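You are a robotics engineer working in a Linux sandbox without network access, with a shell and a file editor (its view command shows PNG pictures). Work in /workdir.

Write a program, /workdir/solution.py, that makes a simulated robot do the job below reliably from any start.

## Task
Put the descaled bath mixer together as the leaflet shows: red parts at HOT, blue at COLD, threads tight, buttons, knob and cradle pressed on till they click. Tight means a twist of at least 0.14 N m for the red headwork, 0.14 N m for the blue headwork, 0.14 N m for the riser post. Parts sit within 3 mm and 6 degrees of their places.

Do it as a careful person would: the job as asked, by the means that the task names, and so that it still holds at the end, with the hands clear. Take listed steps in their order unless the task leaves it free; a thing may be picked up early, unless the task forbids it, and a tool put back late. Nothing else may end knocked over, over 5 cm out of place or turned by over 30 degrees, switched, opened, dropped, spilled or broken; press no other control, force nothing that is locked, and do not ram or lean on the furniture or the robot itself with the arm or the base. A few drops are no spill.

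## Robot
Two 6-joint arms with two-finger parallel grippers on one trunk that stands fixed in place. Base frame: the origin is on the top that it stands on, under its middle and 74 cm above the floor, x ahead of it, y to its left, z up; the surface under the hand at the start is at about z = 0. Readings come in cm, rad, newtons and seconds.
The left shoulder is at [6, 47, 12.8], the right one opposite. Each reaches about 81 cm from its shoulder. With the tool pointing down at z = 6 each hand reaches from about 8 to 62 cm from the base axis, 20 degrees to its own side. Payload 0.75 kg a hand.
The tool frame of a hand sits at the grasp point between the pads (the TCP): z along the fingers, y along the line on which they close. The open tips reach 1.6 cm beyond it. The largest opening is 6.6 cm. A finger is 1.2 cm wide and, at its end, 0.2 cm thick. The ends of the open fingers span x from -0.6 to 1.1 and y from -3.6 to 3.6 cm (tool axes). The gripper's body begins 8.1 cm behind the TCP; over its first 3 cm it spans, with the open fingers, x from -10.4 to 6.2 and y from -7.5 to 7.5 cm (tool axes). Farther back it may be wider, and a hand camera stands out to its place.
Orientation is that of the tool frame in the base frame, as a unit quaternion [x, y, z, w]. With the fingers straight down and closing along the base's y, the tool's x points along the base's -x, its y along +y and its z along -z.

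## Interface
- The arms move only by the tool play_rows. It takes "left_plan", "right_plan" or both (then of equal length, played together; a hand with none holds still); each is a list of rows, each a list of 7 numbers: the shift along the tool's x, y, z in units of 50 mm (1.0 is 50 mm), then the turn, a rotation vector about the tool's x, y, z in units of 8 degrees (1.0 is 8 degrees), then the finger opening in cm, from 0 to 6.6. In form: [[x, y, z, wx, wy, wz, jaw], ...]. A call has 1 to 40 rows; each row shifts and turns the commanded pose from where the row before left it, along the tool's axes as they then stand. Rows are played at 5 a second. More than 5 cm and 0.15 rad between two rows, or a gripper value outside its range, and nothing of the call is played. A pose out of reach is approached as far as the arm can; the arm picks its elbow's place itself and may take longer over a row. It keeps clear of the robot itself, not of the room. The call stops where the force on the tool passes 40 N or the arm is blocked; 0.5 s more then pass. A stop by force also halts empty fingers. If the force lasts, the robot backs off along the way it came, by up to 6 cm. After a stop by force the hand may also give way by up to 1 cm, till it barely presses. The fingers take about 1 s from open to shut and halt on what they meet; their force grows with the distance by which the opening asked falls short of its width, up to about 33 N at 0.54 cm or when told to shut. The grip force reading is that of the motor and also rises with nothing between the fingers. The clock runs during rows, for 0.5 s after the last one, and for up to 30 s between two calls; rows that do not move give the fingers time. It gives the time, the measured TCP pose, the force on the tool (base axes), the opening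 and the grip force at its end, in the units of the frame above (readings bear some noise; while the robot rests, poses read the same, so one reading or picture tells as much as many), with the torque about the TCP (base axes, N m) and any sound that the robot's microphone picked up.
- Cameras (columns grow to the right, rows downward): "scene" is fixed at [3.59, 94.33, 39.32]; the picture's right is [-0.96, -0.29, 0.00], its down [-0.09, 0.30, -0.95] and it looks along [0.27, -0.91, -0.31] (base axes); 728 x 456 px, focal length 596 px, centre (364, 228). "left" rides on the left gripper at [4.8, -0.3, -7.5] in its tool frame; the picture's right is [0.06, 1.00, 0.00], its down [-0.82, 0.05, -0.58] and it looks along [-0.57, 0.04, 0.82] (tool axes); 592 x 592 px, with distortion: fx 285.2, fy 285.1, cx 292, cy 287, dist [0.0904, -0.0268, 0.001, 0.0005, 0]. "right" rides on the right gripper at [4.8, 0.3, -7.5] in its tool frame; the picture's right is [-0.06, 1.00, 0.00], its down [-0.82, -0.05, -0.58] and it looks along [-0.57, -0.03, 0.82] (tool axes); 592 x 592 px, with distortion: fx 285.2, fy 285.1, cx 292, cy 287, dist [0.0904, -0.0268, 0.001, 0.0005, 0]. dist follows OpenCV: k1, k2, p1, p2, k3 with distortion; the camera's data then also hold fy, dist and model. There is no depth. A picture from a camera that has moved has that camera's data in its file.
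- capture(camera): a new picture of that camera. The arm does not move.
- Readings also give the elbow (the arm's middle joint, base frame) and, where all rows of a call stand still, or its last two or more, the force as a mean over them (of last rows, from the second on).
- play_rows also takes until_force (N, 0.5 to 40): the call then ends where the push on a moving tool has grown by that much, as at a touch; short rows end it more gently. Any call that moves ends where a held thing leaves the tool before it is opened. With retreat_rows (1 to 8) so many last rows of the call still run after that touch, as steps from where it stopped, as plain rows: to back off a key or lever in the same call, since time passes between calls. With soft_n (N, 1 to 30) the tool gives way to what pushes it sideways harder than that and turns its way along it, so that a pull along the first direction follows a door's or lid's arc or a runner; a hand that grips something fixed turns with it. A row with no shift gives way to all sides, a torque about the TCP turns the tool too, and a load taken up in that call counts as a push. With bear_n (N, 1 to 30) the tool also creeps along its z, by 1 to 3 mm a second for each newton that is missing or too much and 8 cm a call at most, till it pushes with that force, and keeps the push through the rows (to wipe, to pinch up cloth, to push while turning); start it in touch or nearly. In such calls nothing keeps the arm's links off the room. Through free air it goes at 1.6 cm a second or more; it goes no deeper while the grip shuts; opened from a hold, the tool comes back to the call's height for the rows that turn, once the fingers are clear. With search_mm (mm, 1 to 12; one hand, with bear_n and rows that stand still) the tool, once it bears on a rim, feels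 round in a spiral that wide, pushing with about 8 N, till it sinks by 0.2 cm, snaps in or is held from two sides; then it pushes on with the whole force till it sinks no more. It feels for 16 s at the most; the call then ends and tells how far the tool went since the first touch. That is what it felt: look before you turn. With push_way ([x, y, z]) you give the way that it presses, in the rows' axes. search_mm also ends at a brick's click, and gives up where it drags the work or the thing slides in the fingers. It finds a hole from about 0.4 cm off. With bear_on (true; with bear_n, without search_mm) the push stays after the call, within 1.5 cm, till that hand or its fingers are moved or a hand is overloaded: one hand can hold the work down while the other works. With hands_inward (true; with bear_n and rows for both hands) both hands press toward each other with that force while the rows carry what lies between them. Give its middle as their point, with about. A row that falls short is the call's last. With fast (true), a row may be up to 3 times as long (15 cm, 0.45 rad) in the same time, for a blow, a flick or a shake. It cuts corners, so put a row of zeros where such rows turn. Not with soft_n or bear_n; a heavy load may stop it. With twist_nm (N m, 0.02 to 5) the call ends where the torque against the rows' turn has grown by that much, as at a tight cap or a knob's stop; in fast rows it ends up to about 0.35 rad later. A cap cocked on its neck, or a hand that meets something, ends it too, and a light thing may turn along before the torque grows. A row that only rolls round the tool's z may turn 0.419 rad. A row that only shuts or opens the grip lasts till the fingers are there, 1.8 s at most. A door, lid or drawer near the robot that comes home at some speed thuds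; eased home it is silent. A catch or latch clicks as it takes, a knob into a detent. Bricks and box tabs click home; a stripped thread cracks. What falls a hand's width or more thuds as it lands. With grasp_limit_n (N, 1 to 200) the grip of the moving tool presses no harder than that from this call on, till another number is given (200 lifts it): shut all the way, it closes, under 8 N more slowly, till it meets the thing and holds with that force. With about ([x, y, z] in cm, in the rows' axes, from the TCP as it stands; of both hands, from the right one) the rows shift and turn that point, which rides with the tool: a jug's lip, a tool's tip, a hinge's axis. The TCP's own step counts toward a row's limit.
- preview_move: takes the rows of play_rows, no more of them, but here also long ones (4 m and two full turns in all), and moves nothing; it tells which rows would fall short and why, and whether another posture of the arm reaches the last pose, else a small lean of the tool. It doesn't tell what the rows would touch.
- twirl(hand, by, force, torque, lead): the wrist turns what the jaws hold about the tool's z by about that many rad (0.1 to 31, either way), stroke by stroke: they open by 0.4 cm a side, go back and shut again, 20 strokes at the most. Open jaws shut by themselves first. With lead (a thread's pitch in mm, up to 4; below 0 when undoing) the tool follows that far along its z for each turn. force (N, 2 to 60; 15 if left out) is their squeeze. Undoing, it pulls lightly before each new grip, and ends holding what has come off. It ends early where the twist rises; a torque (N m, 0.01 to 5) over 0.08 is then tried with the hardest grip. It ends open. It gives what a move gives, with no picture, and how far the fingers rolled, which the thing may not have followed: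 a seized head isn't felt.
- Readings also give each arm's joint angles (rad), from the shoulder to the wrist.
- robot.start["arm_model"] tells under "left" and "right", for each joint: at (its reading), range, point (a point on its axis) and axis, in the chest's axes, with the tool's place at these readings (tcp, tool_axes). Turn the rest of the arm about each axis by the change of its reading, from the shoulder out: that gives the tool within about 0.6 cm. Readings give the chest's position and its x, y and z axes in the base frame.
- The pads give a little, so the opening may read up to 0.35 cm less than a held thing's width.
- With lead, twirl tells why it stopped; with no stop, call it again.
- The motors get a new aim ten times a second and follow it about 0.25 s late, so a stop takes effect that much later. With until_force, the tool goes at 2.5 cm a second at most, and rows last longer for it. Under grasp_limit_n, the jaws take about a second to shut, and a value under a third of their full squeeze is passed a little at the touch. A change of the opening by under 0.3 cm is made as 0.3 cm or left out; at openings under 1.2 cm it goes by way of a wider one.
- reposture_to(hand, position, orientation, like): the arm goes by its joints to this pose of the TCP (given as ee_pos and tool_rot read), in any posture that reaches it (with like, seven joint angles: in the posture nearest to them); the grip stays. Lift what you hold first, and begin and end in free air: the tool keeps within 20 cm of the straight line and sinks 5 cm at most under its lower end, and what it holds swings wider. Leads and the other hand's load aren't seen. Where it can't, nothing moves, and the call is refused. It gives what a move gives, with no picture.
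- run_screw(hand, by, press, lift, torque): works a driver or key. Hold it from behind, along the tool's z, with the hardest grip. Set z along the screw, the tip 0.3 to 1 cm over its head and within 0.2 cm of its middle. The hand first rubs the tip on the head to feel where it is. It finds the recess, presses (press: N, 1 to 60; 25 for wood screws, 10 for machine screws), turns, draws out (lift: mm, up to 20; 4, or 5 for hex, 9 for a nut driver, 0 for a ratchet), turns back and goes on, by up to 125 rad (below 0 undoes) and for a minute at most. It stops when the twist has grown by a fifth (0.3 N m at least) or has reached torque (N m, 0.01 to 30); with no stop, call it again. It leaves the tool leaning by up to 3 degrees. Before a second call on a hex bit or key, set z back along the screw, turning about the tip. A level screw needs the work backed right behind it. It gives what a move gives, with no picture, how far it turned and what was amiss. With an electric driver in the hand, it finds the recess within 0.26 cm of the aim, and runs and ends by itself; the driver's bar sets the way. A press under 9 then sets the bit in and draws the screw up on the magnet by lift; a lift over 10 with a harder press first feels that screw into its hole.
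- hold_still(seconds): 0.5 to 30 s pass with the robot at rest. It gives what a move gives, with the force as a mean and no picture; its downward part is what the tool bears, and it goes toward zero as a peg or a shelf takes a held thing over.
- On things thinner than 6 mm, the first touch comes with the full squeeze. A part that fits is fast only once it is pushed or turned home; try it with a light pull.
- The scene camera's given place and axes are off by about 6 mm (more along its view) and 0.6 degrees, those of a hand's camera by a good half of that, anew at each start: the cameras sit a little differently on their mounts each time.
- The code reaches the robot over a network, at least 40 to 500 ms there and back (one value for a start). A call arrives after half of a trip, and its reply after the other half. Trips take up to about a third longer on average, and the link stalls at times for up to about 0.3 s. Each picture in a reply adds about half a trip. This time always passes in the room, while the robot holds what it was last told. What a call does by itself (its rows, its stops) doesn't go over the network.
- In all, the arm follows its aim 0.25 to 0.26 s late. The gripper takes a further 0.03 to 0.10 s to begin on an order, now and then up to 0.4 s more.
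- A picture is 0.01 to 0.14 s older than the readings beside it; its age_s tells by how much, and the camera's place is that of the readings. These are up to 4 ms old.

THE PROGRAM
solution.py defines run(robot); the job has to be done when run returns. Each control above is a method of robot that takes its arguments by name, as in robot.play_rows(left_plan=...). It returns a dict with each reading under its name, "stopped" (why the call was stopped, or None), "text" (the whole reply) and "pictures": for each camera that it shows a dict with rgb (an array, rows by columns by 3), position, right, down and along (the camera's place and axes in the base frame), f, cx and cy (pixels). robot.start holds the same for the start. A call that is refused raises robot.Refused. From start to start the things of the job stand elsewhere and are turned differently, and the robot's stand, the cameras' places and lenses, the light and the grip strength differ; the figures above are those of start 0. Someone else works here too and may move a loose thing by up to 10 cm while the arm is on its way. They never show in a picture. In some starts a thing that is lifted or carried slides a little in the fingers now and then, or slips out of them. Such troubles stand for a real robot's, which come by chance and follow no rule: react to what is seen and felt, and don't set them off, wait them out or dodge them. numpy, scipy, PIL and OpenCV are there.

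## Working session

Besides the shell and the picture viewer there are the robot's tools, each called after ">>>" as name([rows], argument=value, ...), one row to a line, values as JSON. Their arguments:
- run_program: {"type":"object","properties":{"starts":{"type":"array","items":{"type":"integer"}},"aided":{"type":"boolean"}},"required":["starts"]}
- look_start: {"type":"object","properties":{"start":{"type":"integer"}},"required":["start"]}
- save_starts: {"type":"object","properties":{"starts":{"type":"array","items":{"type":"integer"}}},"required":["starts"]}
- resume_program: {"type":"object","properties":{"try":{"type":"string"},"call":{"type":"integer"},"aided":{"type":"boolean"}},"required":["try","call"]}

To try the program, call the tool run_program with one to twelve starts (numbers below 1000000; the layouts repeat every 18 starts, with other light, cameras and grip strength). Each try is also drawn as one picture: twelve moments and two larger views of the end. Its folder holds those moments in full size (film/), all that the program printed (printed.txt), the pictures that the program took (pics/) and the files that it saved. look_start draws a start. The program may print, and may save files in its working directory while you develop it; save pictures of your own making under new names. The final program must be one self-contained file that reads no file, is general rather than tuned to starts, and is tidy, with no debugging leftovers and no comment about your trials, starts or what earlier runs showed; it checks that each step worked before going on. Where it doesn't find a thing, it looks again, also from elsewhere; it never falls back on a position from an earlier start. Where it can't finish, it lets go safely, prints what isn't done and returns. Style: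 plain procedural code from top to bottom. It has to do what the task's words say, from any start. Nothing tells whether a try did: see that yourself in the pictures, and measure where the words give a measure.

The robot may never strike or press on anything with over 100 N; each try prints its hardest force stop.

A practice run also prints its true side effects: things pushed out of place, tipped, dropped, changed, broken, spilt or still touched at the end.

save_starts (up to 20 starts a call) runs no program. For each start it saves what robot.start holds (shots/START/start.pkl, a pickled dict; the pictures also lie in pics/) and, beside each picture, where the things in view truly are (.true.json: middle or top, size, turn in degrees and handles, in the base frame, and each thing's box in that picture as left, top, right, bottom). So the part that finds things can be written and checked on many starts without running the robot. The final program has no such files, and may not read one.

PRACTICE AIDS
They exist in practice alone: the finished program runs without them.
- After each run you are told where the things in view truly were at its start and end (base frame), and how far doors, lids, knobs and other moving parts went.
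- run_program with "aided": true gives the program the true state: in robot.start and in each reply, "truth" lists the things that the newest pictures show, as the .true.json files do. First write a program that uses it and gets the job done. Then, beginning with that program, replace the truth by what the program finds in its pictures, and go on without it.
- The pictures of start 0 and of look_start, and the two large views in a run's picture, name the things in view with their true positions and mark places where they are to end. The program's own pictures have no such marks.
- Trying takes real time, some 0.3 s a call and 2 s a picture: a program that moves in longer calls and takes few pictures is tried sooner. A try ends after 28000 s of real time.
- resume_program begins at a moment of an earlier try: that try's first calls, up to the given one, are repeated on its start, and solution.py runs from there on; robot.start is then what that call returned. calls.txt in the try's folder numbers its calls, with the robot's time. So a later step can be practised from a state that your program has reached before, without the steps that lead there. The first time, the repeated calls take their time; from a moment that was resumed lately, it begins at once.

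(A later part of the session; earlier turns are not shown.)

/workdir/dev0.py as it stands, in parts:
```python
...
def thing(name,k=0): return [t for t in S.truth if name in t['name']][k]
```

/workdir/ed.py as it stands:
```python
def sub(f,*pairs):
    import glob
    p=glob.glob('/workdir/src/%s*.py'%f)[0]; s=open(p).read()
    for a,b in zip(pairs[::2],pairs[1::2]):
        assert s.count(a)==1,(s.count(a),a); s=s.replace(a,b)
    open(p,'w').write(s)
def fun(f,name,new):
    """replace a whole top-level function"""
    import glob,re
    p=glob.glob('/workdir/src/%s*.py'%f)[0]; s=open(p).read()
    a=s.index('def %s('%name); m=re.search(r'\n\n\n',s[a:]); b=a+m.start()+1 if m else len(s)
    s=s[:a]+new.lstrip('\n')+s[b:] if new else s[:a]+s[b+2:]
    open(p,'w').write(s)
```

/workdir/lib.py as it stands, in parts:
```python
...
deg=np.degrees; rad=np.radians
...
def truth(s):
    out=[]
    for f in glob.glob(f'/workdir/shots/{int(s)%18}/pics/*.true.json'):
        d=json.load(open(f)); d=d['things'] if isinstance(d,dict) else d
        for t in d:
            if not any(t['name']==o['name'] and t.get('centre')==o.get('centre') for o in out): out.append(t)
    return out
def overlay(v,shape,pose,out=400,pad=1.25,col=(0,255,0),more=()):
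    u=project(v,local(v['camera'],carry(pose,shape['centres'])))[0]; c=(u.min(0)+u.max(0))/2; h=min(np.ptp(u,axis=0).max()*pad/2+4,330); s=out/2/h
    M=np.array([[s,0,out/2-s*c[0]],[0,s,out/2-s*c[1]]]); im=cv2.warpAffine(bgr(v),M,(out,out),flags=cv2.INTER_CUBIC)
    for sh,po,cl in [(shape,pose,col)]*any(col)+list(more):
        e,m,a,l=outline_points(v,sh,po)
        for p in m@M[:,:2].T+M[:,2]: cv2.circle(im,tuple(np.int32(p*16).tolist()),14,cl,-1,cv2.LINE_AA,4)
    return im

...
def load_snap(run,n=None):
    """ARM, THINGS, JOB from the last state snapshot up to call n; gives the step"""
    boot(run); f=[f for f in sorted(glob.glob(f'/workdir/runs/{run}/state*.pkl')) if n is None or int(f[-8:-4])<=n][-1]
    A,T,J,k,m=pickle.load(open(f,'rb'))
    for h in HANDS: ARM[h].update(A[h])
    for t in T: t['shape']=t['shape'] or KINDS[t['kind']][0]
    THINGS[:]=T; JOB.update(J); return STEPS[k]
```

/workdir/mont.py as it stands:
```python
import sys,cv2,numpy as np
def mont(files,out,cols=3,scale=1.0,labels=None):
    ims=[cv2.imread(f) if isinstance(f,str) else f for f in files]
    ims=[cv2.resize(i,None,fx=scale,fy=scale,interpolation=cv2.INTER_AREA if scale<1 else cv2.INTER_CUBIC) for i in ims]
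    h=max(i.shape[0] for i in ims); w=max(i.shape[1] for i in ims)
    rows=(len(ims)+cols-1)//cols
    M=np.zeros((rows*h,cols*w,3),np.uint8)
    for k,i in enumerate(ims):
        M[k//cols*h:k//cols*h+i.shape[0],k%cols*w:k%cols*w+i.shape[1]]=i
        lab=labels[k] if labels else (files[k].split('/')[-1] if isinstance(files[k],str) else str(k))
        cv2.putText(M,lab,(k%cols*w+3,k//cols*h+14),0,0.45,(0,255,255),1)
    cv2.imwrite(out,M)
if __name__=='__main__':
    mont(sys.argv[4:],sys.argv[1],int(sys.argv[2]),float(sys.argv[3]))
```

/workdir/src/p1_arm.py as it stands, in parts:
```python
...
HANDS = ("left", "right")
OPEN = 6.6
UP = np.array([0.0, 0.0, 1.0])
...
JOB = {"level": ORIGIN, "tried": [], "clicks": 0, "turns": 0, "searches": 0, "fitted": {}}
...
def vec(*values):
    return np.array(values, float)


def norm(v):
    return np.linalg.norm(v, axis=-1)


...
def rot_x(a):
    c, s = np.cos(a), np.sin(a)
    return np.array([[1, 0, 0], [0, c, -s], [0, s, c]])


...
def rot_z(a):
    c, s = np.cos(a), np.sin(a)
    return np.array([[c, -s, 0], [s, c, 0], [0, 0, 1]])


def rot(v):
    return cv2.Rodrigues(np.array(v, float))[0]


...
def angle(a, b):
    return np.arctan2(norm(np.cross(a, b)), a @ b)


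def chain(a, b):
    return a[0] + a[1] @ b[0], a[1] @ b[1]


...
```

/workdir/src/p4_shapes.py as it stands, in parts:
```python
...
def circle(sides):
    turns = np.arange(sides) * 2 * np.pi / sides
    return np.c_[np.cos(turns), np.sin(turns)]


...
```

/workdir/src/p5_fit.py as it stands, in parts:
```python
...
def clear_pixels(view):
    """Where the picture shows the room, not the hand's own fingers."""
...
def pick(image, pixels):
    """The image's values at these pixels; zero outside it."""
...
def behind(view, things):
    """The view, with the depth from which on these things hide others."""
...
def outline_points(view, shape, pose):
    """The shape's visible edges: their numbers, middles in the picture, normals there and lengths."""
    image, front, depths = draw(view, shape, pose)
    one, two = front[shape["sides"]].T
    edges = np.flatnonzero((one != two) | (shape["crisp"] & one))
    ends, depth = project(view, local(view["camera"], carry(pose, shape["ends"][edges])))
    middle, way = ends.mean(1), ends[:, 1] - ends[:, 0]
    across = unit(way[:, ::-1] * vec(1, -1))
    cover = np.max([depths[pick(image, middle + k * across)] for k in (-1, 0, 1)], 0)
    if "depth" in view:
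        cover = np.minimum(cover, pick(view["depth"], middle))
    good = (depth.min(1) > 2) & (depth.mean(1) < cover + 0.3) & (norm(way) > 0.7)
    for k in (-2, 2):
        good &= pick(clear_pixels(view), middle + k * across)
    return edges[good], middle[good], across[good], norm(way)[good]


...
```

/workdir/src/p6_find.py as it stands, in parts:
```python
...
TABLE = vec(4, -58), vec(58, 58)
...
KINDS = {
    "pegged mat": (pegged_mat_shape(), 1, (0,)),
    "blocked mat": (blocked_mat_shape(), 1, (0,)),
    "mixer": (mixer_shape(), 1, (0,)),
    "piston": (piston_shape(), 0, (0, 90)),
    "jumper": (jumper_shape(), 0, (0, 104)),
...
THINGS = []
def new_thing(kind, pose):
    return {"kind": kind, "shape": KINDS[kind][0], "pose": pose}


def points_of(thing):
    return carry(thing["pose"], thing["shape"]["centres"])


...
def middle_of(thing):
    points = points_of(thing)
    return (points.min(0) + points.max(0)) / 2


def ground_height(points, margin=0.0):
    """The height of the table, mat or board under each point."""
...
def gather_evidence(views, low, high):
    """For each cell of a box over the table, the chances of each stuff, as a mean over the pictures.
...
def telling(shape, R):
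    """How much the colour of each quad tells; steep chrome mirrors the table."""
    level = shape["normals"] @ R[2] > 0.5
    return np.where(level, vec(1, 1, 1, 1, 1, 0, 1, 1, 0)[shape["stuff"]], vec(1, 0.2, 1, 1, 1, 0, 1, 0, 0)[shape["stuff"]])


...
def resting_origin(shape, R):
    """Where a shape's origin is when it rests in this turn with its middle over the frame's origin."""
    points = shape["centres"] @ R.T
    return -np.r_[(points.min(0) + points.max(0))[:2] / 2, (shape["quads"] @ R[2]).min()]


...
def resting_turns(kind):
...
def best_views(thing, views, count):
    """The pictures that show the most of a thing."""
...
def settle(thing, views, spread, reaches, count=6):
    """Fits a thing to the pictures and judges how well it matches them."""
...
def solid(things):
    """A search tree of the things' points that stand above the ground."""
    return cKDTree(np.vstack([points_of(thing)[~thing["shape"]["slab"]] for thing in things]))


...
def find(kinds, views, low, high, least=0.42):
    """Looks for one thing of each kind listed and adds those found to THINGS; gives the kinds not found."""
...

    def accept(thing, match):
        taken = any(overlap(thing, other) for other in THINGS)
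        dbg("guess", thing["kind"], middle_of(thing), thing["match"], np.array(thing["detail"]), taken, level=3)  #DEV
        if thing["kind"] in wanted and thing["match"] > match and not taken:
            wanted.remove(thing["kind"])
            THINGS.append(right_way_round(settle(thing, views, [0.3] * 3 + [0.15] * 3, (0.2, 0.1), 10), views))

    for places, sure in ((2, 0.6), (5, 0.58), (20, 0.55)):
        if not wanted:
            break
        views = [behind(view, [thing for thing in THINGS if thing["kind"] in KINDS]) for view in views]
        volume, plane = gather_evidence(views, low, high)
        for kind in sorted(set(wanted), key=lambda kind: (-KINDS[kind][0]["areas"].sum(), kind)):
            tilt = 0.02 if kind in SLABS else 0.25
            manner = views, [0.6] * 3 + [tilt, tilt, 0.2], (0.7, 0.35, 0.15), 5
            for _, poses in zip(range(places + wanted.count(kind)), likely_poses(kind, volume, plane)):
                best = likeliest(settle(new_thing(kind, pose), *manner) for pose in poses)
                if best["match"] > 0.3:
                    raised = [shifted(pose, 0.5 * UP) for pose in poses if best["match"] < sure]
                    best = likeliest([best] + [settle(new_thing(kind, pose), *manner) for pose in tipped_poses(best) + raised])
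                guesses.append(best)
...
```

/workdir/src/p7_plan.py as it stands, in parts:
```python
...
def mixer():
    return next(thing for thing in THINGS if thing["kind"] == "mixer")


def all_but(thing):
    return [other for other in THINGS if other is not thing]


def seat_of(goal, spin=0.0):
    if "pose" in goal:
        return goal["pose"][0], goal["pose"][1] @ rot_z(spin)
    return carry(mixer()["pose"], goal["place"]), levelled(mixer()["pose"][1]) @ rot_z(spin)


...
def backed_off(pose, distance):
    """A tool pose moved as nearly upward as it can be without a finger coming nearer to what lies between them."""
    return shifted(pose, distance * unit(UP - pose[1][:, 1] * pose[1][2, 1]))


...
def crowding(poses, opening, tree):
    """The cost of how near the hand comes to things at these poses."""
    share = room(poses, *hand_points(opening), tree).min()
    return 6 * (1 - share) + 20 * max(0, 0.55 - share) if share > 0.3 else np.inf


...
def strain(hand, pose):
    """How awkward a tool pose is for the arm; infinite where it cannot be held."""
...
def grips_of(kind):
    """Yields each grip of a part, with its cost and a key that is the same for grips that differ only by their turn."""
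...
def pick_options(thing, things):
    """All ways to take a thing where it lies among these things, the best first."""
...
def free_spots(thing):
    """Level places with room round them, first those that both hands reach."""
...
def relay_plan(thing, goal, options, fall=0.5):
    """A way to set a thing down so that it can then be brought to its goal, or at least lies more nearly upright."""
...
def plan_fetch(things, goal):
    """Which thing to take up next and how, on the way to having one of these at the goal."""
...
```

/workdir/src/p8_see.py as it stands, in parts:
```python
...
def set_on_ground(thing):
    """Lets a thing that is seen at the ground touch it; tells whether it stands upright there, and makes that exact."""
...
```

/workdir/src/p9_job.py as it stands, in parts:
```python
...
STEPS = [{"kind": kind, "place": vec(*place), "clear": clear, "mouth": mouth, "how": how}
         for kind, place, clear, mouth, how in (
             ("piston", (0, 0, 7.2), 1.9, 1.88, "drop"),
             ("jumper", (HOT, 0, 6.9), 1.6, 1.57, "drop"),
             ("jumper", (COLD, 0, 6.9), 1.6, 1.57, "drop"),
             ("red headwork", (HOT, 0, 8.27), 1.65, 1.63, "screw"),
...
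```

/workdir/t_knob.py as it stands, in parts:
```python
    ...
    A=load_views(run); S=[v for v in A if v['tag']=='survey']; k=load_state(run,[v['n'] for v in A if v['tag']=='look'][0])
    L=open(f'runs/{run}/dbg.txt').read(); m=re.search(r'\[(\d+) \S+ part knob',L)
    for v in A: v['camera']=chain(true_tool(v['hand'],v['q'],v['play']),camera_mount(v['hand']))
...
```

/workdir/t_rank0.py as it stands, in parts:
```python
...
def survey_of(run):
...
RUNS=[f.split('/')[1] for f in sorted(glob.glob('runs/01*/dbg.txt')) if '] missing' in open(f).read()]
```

```bash
cd /workdir; python3 - <<'EOF'
from ed import *
sub('p6','''@ R[2] > 0.5
    return np.where(level, vec(1, 1, 1, 1, 1, 0, 1, 1, 0)[shape["stuff"]], vec(1, 0.2, 1''','''@ R[2] > 0.65
    return np.where(level, vec(1, 1, 1, 1, 1, 0, 1, 1, 0)[shape["stuff"]], vec(1, 0.05, 1''',
'''((2, 0.6), (5, 0.58), (20, 0.55))''','''((2, 0.6), (5, 0.58), (20, 0.55), (60, 0.5))''',
'''        views = [behind(view, [thing for thing in THINGS if thing["kind"] in KINDS]) for view in views]
        volume, plane = gather_evidence(views, low, high)
''','''        views = [behind(view, [thing for thing in THINGS if thing["kind"] in KINDS]) for view in views]
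        volume, plane = gather_evidence([behind(view, THINGS) for view in views], low, high)
''')
EOF
cat > t_find2.py <<'EOF'
from t_rank0 import *
import lib
PARTS=list({tuple(step["place"]): step["kind"] for step in STEPS}.values())
N=[0]
def dbg(*a,**k): N[0]+=a[0]=='guess'
lib.dbg=dbg
for run in sys.argv[2:] or [r for r in RUNS if r[:3] not in('012','014')][::-1][int(sys.argv[1])::2]:
    V=survey_of(run); GT=[t for t in THINGS if t['kind'] in PARTS]; THINGS[:]=[t for t in THINGS if t['kind'] not in PARTS]; t=time.process_time(); N[0]=0
    miss=find(PARTS,V,*TABLE); bad=[]
    for g in GT:
        k=g['kind']; c=[(norm(middle_of(g)-middle_of(x)),x) for x in THINGS if x['kind']==k]
        if not c: continue
        d,x=min(c,key=lambda a:a[0]); an=deg(angle(g['pose'][1][:,2],x['pose'][1][:,2]))
        if k=='piston': an=min(an,180-an)
        if d>0.25 or an>7: bad.append('%s %.2f %d (%.2f)'%(k,d,an,x['match']))
    print(run,'missing',miss,'t %.0f n %d'%(time.process_time()-t,N[0]),[(x['kind'],round(float(x['match']),2)) for x in THINGS if x.get('match',1)<0.52],bad,flush=True)
EOF
(timeout 1500 python3 t_find2.py 0 > a.txt 2>&1 &  timeout 1500 python3 t_find2.py 1 > b.txt 2>&1; wait); cat a.txt b.txt | sort
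```

```text
010_start10 missing [] t 19 n 66 [] ['shroud 0.36 68 (0.63)']
010_start12 missing [] t 29 n 98 [('shroud', 0.51)] []
010_start13 missing [] t 9 n 32 [] ['jumper 0.17 39 (0.69)']
010_start4 missing [] t 8 n 32 [] []
010_start6 missing [] t 21 n 70 [] []
010_start8 missing [] t 9 n 32 [] []
013_start15 missing [] t 54 n 302 [('shroud', 0.49)] []
013_start16 missing [] t 17 n 58 [] []
013_start17 missing [] t 14 n 44 [] []
013_start19 missing [] t 13 n 38 [] ['jumper 0.29 0 (0.71)']
013_start20 missing [] t 10 n 34 [] []
013_start22 missing [] t 26 n 104 [('shroud', 0.52), ('shroud', 0.51)] []
013_start24 missing [] t 17 n 56 [] []
013_start25 missing [] t 10 n 32 [] []
013_start28 missing [] t 29 n 102 [] []
013_start44 missing [] t 16 n 44 [] []
015_start108 missing [] t 11 n 34 [] []
015_start109 missing [] t 10 n 32 [] []
015_start110 missing [] t 27 n 100 [] []
015_start111 missing [] t 16 n 42 [] []
015_start112 missing [] t 11 n 30 [] []
015_start113 missing [] t 13 n 32 [] []
015_start114 missing [] t 22 n 68 [] []
015_start115 missing [] t 21 n 50 [] []
015_start116 missing [] t 15 n 42 [] []
015_start117 missing [] t 12 n 32 [] ['knob 0.06 172 (0.71)']
015_start118 missing [] t 16 n 42 [] []
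015_start119 missing [] t 11 n 34 [] []
016_start120 missing [] t 15 n 44 [] []
016_start121 missing [] t 15 n 44 [] []
016_start122 missing [] t 10 n 34 [] []
016_start123 missing [] t 34 n 102 [] []
016_start124 missing [] t 15 n 40 [] []
016_start125 missing [] t 10 n 34 [] []
016_start129 missing [] t 30 n 100 [('shroud', 0.51)] []
016_start130 missing [] t 15 n 46 [] ['jumper 0.26 0 (0.75)']
016_start131 missing [] t 17 n 44 [] ['piston 8.69 0 (0.68)']
016_start133 missing [] t 11 n 32 [] []
016_start134 missing [] t 12 n 32 [] []
016_start135 missing [] t 11 n 32 [] []
018_start1021 missing [] t 14 n 38 [] []
018_start192 missing [] t 24 n 64 [] []
018_start193 missing [] t 11 n 32 [] []
018_start194 missing [] t 15 n 38 [] []
018_start195 missing [] t 23 n 62 [] ['piston 28.77 88 (0.71)']
018_start196 missing [] t 11 n 32 [] []
018_start197 missing [] t 17 n 42 [] []
018_start200 missing [] t 21 n 52 [] []
018_start2031 missing [] t 23 n 58 [] []
018_start204 missing [] t 20 n 52 [] ['knob 0.19 83 (0.55)']
018_start206 missing [] t 11 n 34 [] []
018_start3040 missing [] t 20 n 48 [] []
```

```bash
cd /workdir; cat > t_a.py <<'EOF'
from t_rank0 import *
import lib
def dbg(*a,**k): print(*a)
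ims=[]
for run,kind in (('018_start204','knob'),('013_start15','shroud'),('010_start10','shroud')):
    V=survey_of(run); GT=[t for t in THINGS if t['kind']==kind]; THINGS[:]=[t for t in THINGS if t['kind']!=kind]
    W=[behind(v,[t for t in THINGS if t['kind'] in KINDS]) for v in V]
    print([(t['centre'],t['tilt']) for t in truth(run.split('start')[1]) if kind in t['name']])
    for g in GT:
        settle(g,W,[.3]*3+[.15]*3,(.2,.1),5); print('GT',middle_of(g),deg(angle(g['pose'][1][:,2],UP)),g['detail'])
    g=min(GT,key=lambda g:g['match']); ims+=[overlay(v,g['shape'],g['pose'],290,1.8) for v in best_views(g,W,5)]
    if kind=='knob': lib.dbg=dbg; find([kind],V,*TABLE); lib.dbg=lambda *a,**k:0
mont(ims,'v/a.png',5)
EOF
python3 t_a.py 2>&1 | awk 'NR<12 || !/likely|guess/'
```

```text
[([28.1, 19.0, 1.9], 0)]
GT [28.27 18.95  1.97] 1.2864189544103386 (np.float64(0.536941705691679), np.float64(1.0), 5)
likely knob [28.4 18.8  0.8] [0. 0. 1.] 0.7722784280776978
likely knob [28.4  19.9   1.87] [ 0. -1.  0.] 0.750803530216217
likely knob [28.4 18.8  3. ] [ 0. -0. -1.] 0.7408583760261536
likely knob [28.64 17.75  1.87] [-0.24  0.97  0.  ] 0.7028758883476257
likely knob [28.16 17.75  1.87] [0.24 0.97 0.  ] 0.6662655839323997
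likely knob [29.1  18.01  1.87] [-0.66  0.75  0.  ] 0.6318420804962515
guess knob [28.21 18.9   1.74] 0.5697432897059025 [0.57 1.   5.  ] False
likely knob [14.4  0.   2. ] [0. 0. 1.] 0.5367114543914795
likely knob [14.4   1.1   3.07] [ 0. -1.  0.] 0.5367114543914795
knob end -0.2836833
[([49.3, 29.3, 2.4], 0), ([39.0, 22.9, 2.4], 0)]
GT [38.82 23.1   2.49] 0.8695146261919756 (np.float64(0.5999327444253155), np.float64(1.0), 5)
GT [49.07 29.57  2.37] 0.5258534819539681 (np.float64(0.48048065519670546), np.float64(0.9918327661619716), 5)
[([23.1, 36.1, 2.4], 0), ([28.6, 43.4, 2.1], 17)]
GT [23.35 36.16  2.42] 0.1007893916465479 (np.float64(0.5916955078315064), np.float64(1.0), 5)
GT [29.31 42.91  1.92] 83.92253399821851 (np.float64(0.4023273010942052), np.float64(1.0), 5)
```

View /workdir/v/a.png

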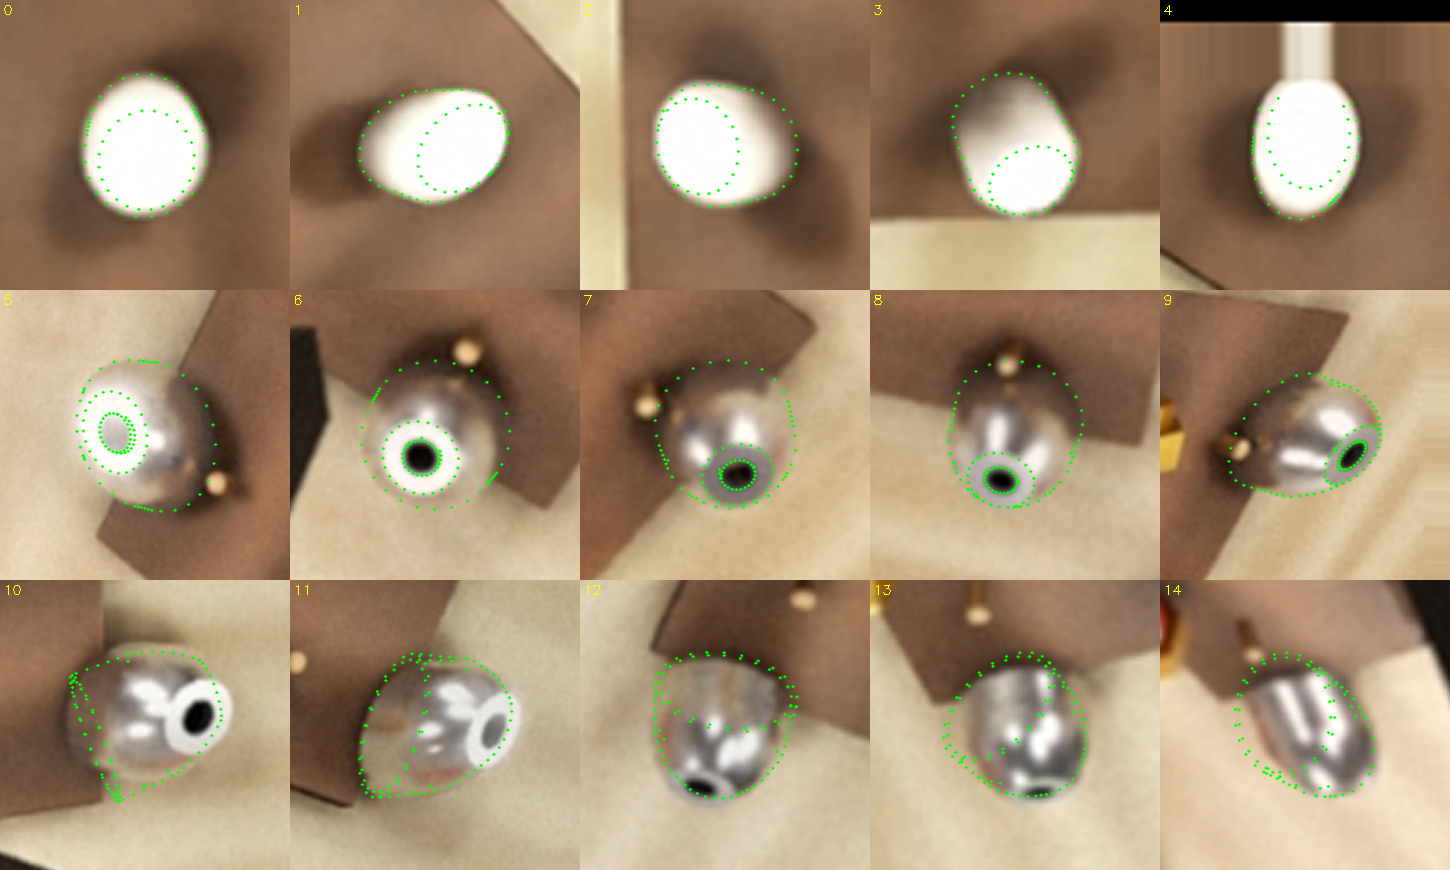

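```bash
cd /workdir; cat > t_a.py <<'EOF'
from t_rank0 import *
for run in [r for r in RUNS if r[:3] in('016','018','015')][int(sys.argv[1])::2]:
    V=survey_of(run); g=[t for t in THINGS if t['kind']=='knob'][0]; THINGS[:]=all_but(g)
    W=[behind(v,[t for t in THINGS if t['kind'] in KINDS]) for v in V]; m=middle_of(g); res=[]
    for R in resting_turns('knob'):
        x=settle(new_thing('knob',(np.r_[m[:2],ground_height(m)]+resting_origin(g['shape'],R),R)),W,[.6]*3+[.25,.25,.2],(.7,.35,.15),5)
        res.append((abs(x['pose'][1][:,2]@g['pose'][1][:,2]),x['match']))
    a=max(m for c,m in res if c>0.95); b=max([m for c,m in res if c<0.9] or [0])
    print(run[9:],'%.2f %+.2f |'%(a,a-b),end=' ',flush=True)
print()
EOF
(python3 t_a.py 0 > a.txt & python3 t_a.py 1 > b.txt; wait); cat a.txt b.txt
python3 - <<'EOF'
from ed import *
sub('p5','''    for k in (-2, 2):
        good &= pick(clear_pixels(view), middle + k * across)
''','''    glared = (one & two & np.equal(*shape["stuff"][shape["sides"]].T))[edges]
    for k in (-2, 2):
        good &= pick(clear_pixels(view), middle + k * across)
        glared &= pick(view["rgb"], middle + k * across).min(1) > 225
    good &= ~glared
''','''"""The shape's visible edges: their numbers, middles in the picture, normals there and lengths."""''','''"""The shape's visible edges, but for creases in glare: their numbers, middles in the picture, normals and lengths."""''')
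EOF
(python3 t_a.py 0 > a.txt & python3 t_a.py 1 > b.txt; wait); cat a.txt b.txt
```

```text
108 0.64 +0.03 | 110 0.69 +0.12 | 112 0.65 +0.11 | 114 0.64 +0.06 | 116 0.59 +0.03 | 118 0.61 +0.05 | 120 0.59 +0.04 | 122 0.62 +0.06 | 124 0.66 +0.09 | 129 0.64 +0.10 | 131 0.58 +0.04 | 134 0.65 +0.07 | 1021 0.64 +0.08 | 193 0.61 +0.06 | 195 0.68 +0.09 | 197 0.64 +0.06 | 2031 0.66 +0.07 | 206 0.67 +0.08 | 
109 0.63 +0.06 | 111 0.66 +0.11 | 113 0.62 +0.07 | 115 0.63 +0.08 | 117 0.74 +0.18 | 119 0.63 +0.09 | 121 0.60 +0.02 | 123 0.64 +0.06 | 125 0.66 +0.09 | 130 0.65 +0.09 | 133 0.60 +0.08 | 135 0.74 +0.15 | 192 0.58 +0.05 | 194 0.66 +0.08 | 196 0.63 +0.06 | 200 0.64 +0.08 | 204 0.54 -0.05 | 3040 0.64 +0.04 | 
108 0.67 +0.06 | 110 0.73 +0.15 | 112 0.72 +0.15 | 114 0.71 +0.11 | 116 0.70 +0.14 | 118 0.73 +0.15 | 120 0.68 +0.13 | 122 0.66 +0.10 | 124 0.72 +0.14 | 129 0.64 +0.10 | 131 0.68 +0.14 | 134 0.68 +0.10 | 1021 0.65 +0.09 | 193 0.71 +0.12 | 195 0.72 +0.14 | 197 0.70 +0.11 | 2031 0.69 +0.11 | 206 0.71 +0.12 | 
109 0.67 +0.11 | 111 0.70 +0.15 | 113 0.72 +0.16 | 115 0.70 +0.13 | 117 0.74 +0.18 | 119 0.71 +0.15 | 121 0.65 +0.07 | 123 0.65 +0.08 | 125 0.70 +0.12 | 130 0.68 +0.12 | 133 0.68 +0.17 | 135 0.74 +0.11 | 192 0.60 +0.07 | 194 0.68 +0.10 | 196 0.72 +0.14 | 200 0.69 +0.12 | 204 0.66 +0.06 | 3040 0.72 +0.10 | 
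```

```bash
cd /workdir; cat t_plan2.py; cat > t_a.py <<'EOF'
from lib import *
goal=load_snap('018_start206',380); JOB['tried']=[]
t=[t for t in THINGS if t['kind']=='handle'][0]; print(t['pose'],mixer()['pose'][0])
O=pick_options(t,THINGS); print(len(O),[(o['hand'],o['key'],round(o['cost'],1)) for o in O[:12]])
print(free_spots(t))
print(relay_plan(t,goal,O)['cost'],relay_plan(t,goal,O,2.0)['cost'])
tree=solid(THINGS)
for option in grips_of('handle'):
    at=chain(t['pose'],option['grip'])
    if at[1][2,2]>-0.6 or abs(at[1][2,1])>.72: continue
    if option['key'][2]%30==0: print(option['key'],[round(strain(h,at),1) for h in HANDS],[round(crowding([at,backed_off(at,1.5)],option['width']+s,tree),1) for s in (1.5,.9)],round(crowding([backed_off(at,5)],OPEN,tree),1),end=' | ')
EOF
python3 t_a.py | sed 's/np.float64//g'
```

```text
from t_plan import *
import t_plan
t_plan.fix_to_mixer=join_to_mixer
for r in sys.argv[1:]:
    run=r[5:]; load_snap(run,int(sorted(glob.glob(r+'/state*'))[0][-8:-4])); JOB['fitted']={}; t0=time.time(); o=plan_all(); print(run,'%.0fs'%(time.time()-t0),o,flush=True)
(array([21.35, -4.99,  2.02]), array([[ 1.  , -0.03, -0.02],
       [-0.03, -1.  ,  0.01],
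       [-0.02, -0.01, -1.  ]])) [28.26  6.64  0.06]
46 [('right', (3, 0.35, 90), (6.1)), ('right', (3, 0.35, -90), (6.2)), ('left', (3, 0.35, 90), (6.2)), ('left', (3, 0.35, -90), (6.2)), ('right', (3, 0.35, 80), (6.3)), ('right', (3, 0.35, -80), (6.3)), ('left', (3, 0.35, 80), (6.3)), ('left', (3, 0.35, -80), (6.3)), ('right', (3, 0.35, -100), (6.3)), ('left', (3, 0.35, -100), (6.3)), ('right', (3, 0.35, 70), (6.4)), ('left', (3, 0.35, 70), (6.4))]
[array([14., -2.,  0.]), array([ 14., -10.,   0.]), array([32., -8.,  0.]), array([ 14., -18.,   0.]), array([22., 18.,  0.]), array([30., 16.,  0.]), array([14., 20.,  0.]), array([38., 14.,  0.]), array([ 22. , -20. ,   0.8]), array([14., 28.,  0.]), array([18., 34.,  0.]), array([ 42., -28.,   0.]), array([34. , 34. ,  0.8]), array([28. , 38. ,  0.8]), array([ 22., -40.,   0.]), array([ 42., -36.,   0.]), array([ 30., -40.,   0.])]
inf inf
(1, 0, -120) [(0.1), (0.1)] [inf, inf] 0.0 | (1, 0, -90) [(0.1), (0.1)] [inf, inf] 0.0 | (1, 0, -60) [(4.2), (0.1)] [inf, inf] inf | (1, 0, 60) [(3.6), (0.1)] [inf, inf] 9.1 | (1, 0, 90) [(0.1), (0.1)] [inf, inf] 0.0 | (1, 0, 120) [(0.6), (0.1)] [inf, inf] 0.0 | (1, 0.35, -120) [(0.1), (0.1)] [(2.9), inf] 0.0 | (1, 0.35, -90) [(0.1), (0.1)] [inf, inf] 0.0 | (1, 0.35, -60) [inf, (0.1)] [inf, inf] inf | (1, 0.35, 60) [(4.0), (0.1)] [inf, inf] inf | (1, 0.35, 90) [(0.1), (0.1)] [inf, inf] 0.0 | (1, 0.35, 120) [(0.7), (0.1)] [(2.8), inf] 0.0 | (3, 0, -120) [(0.4), (0.1)] [inf, inf] 0.0 | (3, 0, -90) [(0.1), (0.1)] [(1.5), (1.5)] 0.0 | (3, 0, -60) [inf, inf] [(8.2), (7.9)] 0.0 | (3, 0, 60) [(0.1), (0.1)] [inf, inf] 0.0 | (3, 0, 90) [(0.1), (0.1)] [(1.4), (1.5)] 0.0 | (3, 0, 120) [(0.5), (0.1)] [inf, inf] 1.3 | (3, 0.35, -120) [(0.5), (0.1)] [inf, inf] 0.0 | (3, 0.35, -90) [(0.1), (0.1)] [(0.0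), (1.2)] 0.0 | (3, 0.35, -60) [inf, inf] [(0.0), (0.7)] 0.0 | (3, 0.35, 60) [(0.1), (0.1)] [(0.0), (0.2)] 0.0 | (3, 0.35, 90) [(0.1), (0.1)] [(0.0), (1.2)] 0.0 | (3, 0.35, 120) [(0.5), (0.1)] [inf, inf] 0.5 | 
```

```bash
cd /workdir; for f in runs/01*/dbg.txt; do awk -v r=$(echo $f | cut -d/ -f2) '/PLAN/&&!/REPLAN/{k=$4" "$5} /SETBACK.*(left the tool|slipped)/{printf "%s %s %s:", r,$1,k; w=1} w&&/FOUND/{$1="";$2="";print; w=0}' $f; done | cut -c1-140; cat t_plan.py
```

```text
013_start15 [395 handle 2.49:  FOUND handle [ 21.09 -11.53 0.95] 0.529 0.554
013_start16 [338 shroud 0.99:  FOUND shroud [29.13 35.12 2.36] 0.432 0.52
013_start17 [120 red headwork:  FOUND red headwork [41.31 40.86 2.05] 107 0.718
013_start17 [198 blue headwork:  FOUND blue headwork [42.18 22.79 2.23] 101 0.696
013_start17 [333 handle 1.96:  FOUND handle [ 30.1 -31.5 1.85] 1.59 0.665
013_start17 [590 cradle 3.53:  FOUND cradle [ 38.83 -33.81 3.08] 0.172 0.665
013_start25 [143 red headwork:  FOUND handle [14.07 0.26 1.23] 1.26 0.659
013_start44 [329 shroud 0.0643:  FOUND shroud [31.94 18.84 1.59] 1.16 0.612
015_start109 [365 handle 0.469:  FOUND handle [15.28 1.76 1.08] 0.158 0.598
016_start122 [220 blue headwork:  FOUND blue headwork [34.76 28.05 2.31] 100 0.718
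016_start134 [222 blue headwork:  FOUND blue headwork [18.88 19.02 1.5 ] 100 0.739
016_start135 [637 handset 1.18:  FOUND handset [ 39.4 -27.84 3.42] 7.26 0.673
018_start194 [222 blue headwork:  FOUND blue headwork [34.62 28.01 2.38] 101 0.721
018_start195 [84 piston 1.26:  FOUND piston [33.51 3.12 3.07] 91.7 0.755
018_start195 [317 shroud 0.351:  FOUND shroud [48.83 29.54 2.57] 0.678 0.689
018_start204 [587 handset 0.587:  FOUND handset [ 37.11 -33.14 3.4 ] 7.14 0.704
018_start206 [322 handle 2.31:  FOUND handle [ 22.84 -15.54 1.93] 1.15 0.726
018_start206 [358 handle 2.73:  FOUND handle [21.33 -4.96 1.01] 180 0.673
"""offline planner test: t_plan.py SEED N...   (SEED 0 = as found; else loose parts scattered)"""
from bench import *
import lib
def world(s,seed=0):
    boot(RUNS[s]); T,JOB['level'],cal=pickle.load(open(f'runs/{RUNS[s]}/found.pkl','rb')); THINGS[:]=dress(T); JOB['tried']=[]
    foot = joined(lathe([(10.5, 0, BLACK), (9, 7, BLACK), (5, 8, BLACK), (5, 17, BLACK), (0, 17)], ORIGIN, circle(48), 1))
    THINGS.extend({"kind": "arm", "shape": foot, "pose": (ARM[hand]["shoulder"] * vec(1, 1, 0), EYE)} for hand in HANDS)
    for h in HANDS: ARM[h].update(cal=cal[h],q=solve(h,(vec(22,46*np.sign(ARM[h]['shoulder'][1]),24),DOWN)),held=None,opening=6.6)
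    for t in THINGS: set_on_ground(t)
    if seed:
        rng=np.random.default_rng(seed*100+s)
        for t in THINGS:
            if t['kind'].split()[-1] in HOLDS and t['kind'] not in('handset',) and rng.random()<0.5:
                tr=solid(all_but(t)); old=t['pose']
                for _ in range(30):
                    tl=[x for x in KINDS[t['kind']][2] if 80<x<110]; tilt=tl[0] if tl and (rng.random()<0.3 or old[1][2,2]<0.5) else 0
                    R=rot_z(rng.uniform(0,6.28))@rot_x(rad(tilt)); p=middle_of(dict(t,pose=old))*vec(1,1,0)+np.r_[rng.uniform(-7,7,2),0]; p[2]=ground_height(p)
                    t['pose']=(p+resting_origin(t['shape'],R),R); P=points_of(t)
                    if tr.query(P)[0].min()>1.2 and (P[:,2]-ground_height(P)).min()>-0.05: break
                    t['pose']=old
def plan_all(show=3):
    out=[]
    for step in [g for k,g in enumerate(STEPS) if k not in (11,13)]:
        for it in range(4):
            t1=time.time(); p=plan_fetch([t for t in THINGS if t['kind']==step['kind']],step)
            txt='%s %.1f'%(step['kind'].replace('headwork','hw').replace('button','bt'),p['cost'])
            if p['cost']<np.inf: txt+=' t%d %s%d/%d'%(deg(angle(p['thing']['pose'][1][:,2],UP)),p['hand'][0],p['key'][2],p['key'][0])+('n' if p['spare']<1 else '')
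            if time.time()-t1>15: txt+=' (%.0fs)'%(time.time()-t1)
            if p['cost']==np.inf: thing=[t for t in THINGS if t['kind']==step['kind']][0]; out.append(txt+' at %s t%d'%(middle_of(thing).round(),deg(angle(thing['pose'][1][:,2],UP)))); break
            thing=p['thing']
            if 'place' in p['goal']:
                if p['cost']>show or it: out.append(txt)
                break
            thing['pose']=seat_of(p['goal'],p['spin']); tl=deg(angle(thing['pose'][1][:,2],UP)); out.append(txt+' RELAY %s t%d'%(thing['kind'] if thing['kind']!=step['kind'] else '',round(tl)))
            if 1<tl<79:
                R=levelled(thing['pose'][1]) if tl<tipping_tilt(thing['shape']) else rot(unit(np.cross(UP,thing['pose'][1][:,2]))*rad(KINDS[thing['kind']][2][1]-tl))@thing['pose'][1]
                c=middle_of(thing)*vec(1,1,0); thing['pose']=(c+ground_height(c)*UP+resting_origin(thing['shape'],R),R)
        thing['pose']=seat_of(step)
        if step['how']=='screw':
            q=screwing_plan(thing,step)
            if q['cost']>2: out.append('scr %.1f %.1f'%(q['cost'],q.get('stroke',0)))
        fix_to_mixer(thing,step)
    return ' | '.join(out)
if __name__=='__main__':
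  for s in map(int,sys.argv[2:]):
    world(s,int(sys.argv[1])); t0=time.time(); o=plan_all(); print(s,'%.0fs'%(time.time()-t0),o,flush=True)
```

```bash
cd /workdir; cat > t_fall.py <<'EOF'
"""planner chain for dropped parts: t_fall.py N kind:tilt ..."""
from lib import *
RUNS=[f.split('/')[1] for f in sorted(glob.glob('runs/01[68]*/dbg.txt'))]
def rest_of(shape,R):
    c=np.average(shape['centres'],0,shape['areas']); P=shape['quads'].reshape(-1,3)-c; h=lambda R:-(P@R[2]).min()
    for step in (0.05,0.01):
        while True:
            N=min([rot(step*np.r_[w,0])@R for w in circle(24)],key=h)
            if h(N)>=h(R)-1e-4: break
            R=N
    return R
def state_for(run,kind):
    L=open(f'runs/{run}/dbg.txt').read().splitlines(); l=[x for x in L if '] PLAN '+kind in x]
    return load_snap(run,int(l[0].split()[0][1:])) if l else None
def lay(t,p,R):
    R=rest_of(t['shape'],R); p=p*vec(1,1,0); t['pose']=(p+ground_height(p)*UP+resting_origin(t['shape'],R),R); set_on_ground(t)
if __name__=='__main__':
 for spec in sys.argv[2:]:
  kind,tilt=spec.split(':'); kind=kind.replace('_',' '); rng=np.random.default_rng(1)
  for i in range(int(sys.argv[1])):
    run=RUNS[rng.integers(len(RUNS))]; goal=state_for(run,kind)
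    if not goal: continue
    JOB['tried']=[]; t=[t for t in THINGS if t['kind']==kind][0]; tr=solid(all_but(t)); a=middle_of(t); b=seat_of(goal)[0]
    while True:
        p=a+(b-a)*rng.random()+np.r_[rng.uniform(-12,8),rng.uniform(-8,8),0]; lay(t,p,rot_z(rng.uniform(0,6.28))@rot_x(rad(float(tilt)))); P=points_of(t)
        if tr.query(P)[0].min()>0.5 and (P[:,2]-ground_height(P)).min()>-0.05: break
    out=[]; t0=time.process_time(); m=middle_of(t).round(); d=tr.query(P)[0].min()
    for it in range(4):
        p=plan_fetch([t],goal); txt='t%d %.1f'%(deg(angle(t['pose'][1][:,2],UP)),p['cost'])
        if p['cost']==np.inf or 'place' in p['goal']: out.append(txt); break
        x=p['thing']; s=seat_of(p['goal'],p['spin']); out.append(txt+' %s%s>%d'%(x['kind']*(x is not t),p['key'],round(deg(angle(s[1][:,2],UP))))); lay(x,middle_of(dict(x,pose=s)),s[1])
    print(kind,run[9:],m,'d%.1f'%d,' | '.join(out),'%.0fs'%(time.process_time()-t0),'' if p['cost']<np.inf and 'place' in p['goal'] else 'FAIL',flush=True)
EOF
(timeout 560 python3 t_fall.py 6 handle:180 cradle:180 cradle:75 handset:0 handset:100 > a.txt 2>&1 & timeout 560 python3 t_fall.py 6 knob:180 red_button:180 shroud:180 shroud:96 > b.txt 2>&1; wait); cat a.txt b.txt
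```

```text
handle 135 [22. 16.  1.] d1.9 t180 inf 8s FAIL
handle 1021 [ 37. -27.   2.] d1.2 t180 30.4 (1, 0.35, -60)>75 | t0 0.5 7s 
handle 134 [ 14. -13.   1.] d3.8 t180 31.0 (1, 0.35, -60)>75 | t0 0.5 4s 
handle 197 [44.  2.  3.] d0.9 t180 inf 0s FAIL
handle 130 [ 27. -15.   1.] d1.1 t180 30.3 (1, 0.35, -60)>75 | t0 0.5 4s 
handle 1021 [22. 10.  1.] d4.6 t180 35.3 (1, 0.35, -50)>75 | t0 0.5 4s 
cradle 135 [ 22. -12.   2.] d6.8 t180 15.8 (1, 0.35, -130)>75 | t69 8.3 25s 
cradle 1021 [25.  1.  2.] d0.6 t180 16.7 (1, 0.35, -130)>75 | t69 8.3 27s 
cradle 121 [ 28. -13.   2.] d6.3 t180 16.8 (1, 0.35, -130)>75 | t69 8.3 28s 
cradle 196 [ 45. -11.   2.] d1.1 t180 inf 10s FAIL
cradle 135 [ 29. -16.   3.] d3.8 t180 15.8 (1, 0.35, -130)>75 | t69 8.3 37s 
cradle 122 [ 29. -14.   2.] d1.6 t180 23.3 (1, 0.35, -140)>75 | t69 6.8 5s 
cradle 135 [ 36. -32.   3.] d0.5 t69 12.6 16s 
cradle 1021 [30. -4.  4.] d1.0 t69 inf 0s FAIL
cradle 133 [ 34. -28.   3.] d9.5 t69 9.1 17s 
cradle 133 [ 48. -14.   2.] d1.3 t69 inf 1s FAIL
cradle 130 [ 32. -23.   3.] d8.6 t69 8.6 15s 
cradle 1021 [ 35. -29.   3.] d6.9 t69 8.4 15s 
handset 135 [ 37. -23.   3.] d1.8 t9 3.5 1s 
handset 1021 [ 42. -20.   3.] d0.7 t9 1.8 (0, 0, -100)>0 | t9 0.4 10s 
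handset 121 [ 33. -22.   3.] d5.6 t9 2.0 1s 
handset 125 [ 38. -29.   3.] d1.7 t9 3.0 1s 
handset 196 [ 30. -15.   4.] d0.8 t9 4.7 (0, 0, -130)>0 | t9 2.0 7s 
handset 130 [36. -9.  4.] d1.4 t9 4.8 1s 
handset 135 [ 33. -19.   3.] d3.7 t113 23.7 (0, 0.35, -80)>50 | t51 3.9 3s 
handset 1021 [39. -6.  4.] d0.8 t112 32.2 (0, 0.35, 100)>50 | t51 2.6 3s 
handset 192 [ 43. -22.   3.] d1.5 t113 23.4 (0, 0.35, -90)>50 | t51 1.8 3s 
handset 200 [21. -9.  2.] d3.7 t112 inf 1s FAIL
handset 120 [ 38. -36.   3.] d3.3 t113 23.4 (0, 0.35, -90)>50 | t51 1.8 3s 
handset 195 [ 33. -28.   3.] d4.3 t112 23.4 (0, 0.35, 90)>50 | t51 2.7 (0, 0, -100)>0 | t9 1.0 11s 
knob 135 [18. 10.  1.] d8.5 t180 11.9 (0, 0.35, -140)>90 | t87 1.4 7s 
knob 1021 [29. 24.  2.] d6.4 t180 7.0 (0, 0.35, -140)>90 | t87 1.4 5s 
knob 134 [23. 25.  2.] d1.6 t180 6.5 (0, 0.35, -140)>90 | t87 1.4 6s 
knob 197 [28.  7.  1.] d4.1 t180 8.7 (0, 0.35, 130)>90 | t87 1.5 8s 
knob 134 [31. 28.  2.] d2.2 t180 6.5 (0, 0.35, -140)>90 | t87 1.4 6s 
knob 1021 [18.  5.  1.] d7.6 t180 9.7 (0, 0.35, 130)>90 | t87 1.5 7s 
red button 135 [30. 19.  1.] d4.2 t180 inf 7s FAIL
red button 1021 [19. 26.  2.] d5.9 t180 8.0 (0, 0.35, -140)>90 | t89 1.4 9s 
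red button 134 [22. 18.  1.] d5.6 t180 14.2 (0, 0.35, -140)>90 | t89 1.5 16s 
red button 197 [25. 29.  1.] d5.7 t180 13.7 (0, 0.35, -140)>90 | t89 1.4 22s 
red button 135 [39. 15.  1.] d2.1 t180 inf 4s FAIL
red button 135 [15. 30.  1.] d7.8 t180 14.5 (0, 0.35, -140)>90 | t89 1.4 13s 
shroud 135 [29. 22.  2.] d2.6 t180 4.4 (0, 0, -150)>96 | t115 2.2 7s 
shroud 1021 [27. 15.  4.] d1.9 t180 4.5 (0, 0, 130)>96 | t115 5.0 15s 
shroud 133 [32. 29.  2.] d5.4 t180 3.9 (0, 0, -140)>96 | t115 3.2 10s 
shroud 133 [46. 26.  2.] d2.3 t180 4.0 (0, 0, 130)>96 | t115 3.2 10s 
shroud 130 [20. 37.  2.] d5.6 t180 4.4 (0, 0, -140)>96 | t115 4.2 8s 
shroud 1021 [34. 27.  2.] d2.2 t180 4.5 (0, 0, -150)>96 | t115 2.2 9s 
shroud 135 [29. 22.  3.] d2.7 t115 1.8 1s 
shroud 1021 [27. 15.  4.] d1.6 t115 3.7 (0, 0, 120)>96 | t115 2.5 16s 
shroud 133 [32. 29.  3.] d5.2 t115 1.8 1s 
shroud 133 [46. 26.  2.] d2.0 t115 2.3 1s 
shroud 130 [20. 37.  3.] d5.5 t115 5.6 30s 
shroud 1021 [34. 27.  3.] d1.9 t115 2.5 1s 
```

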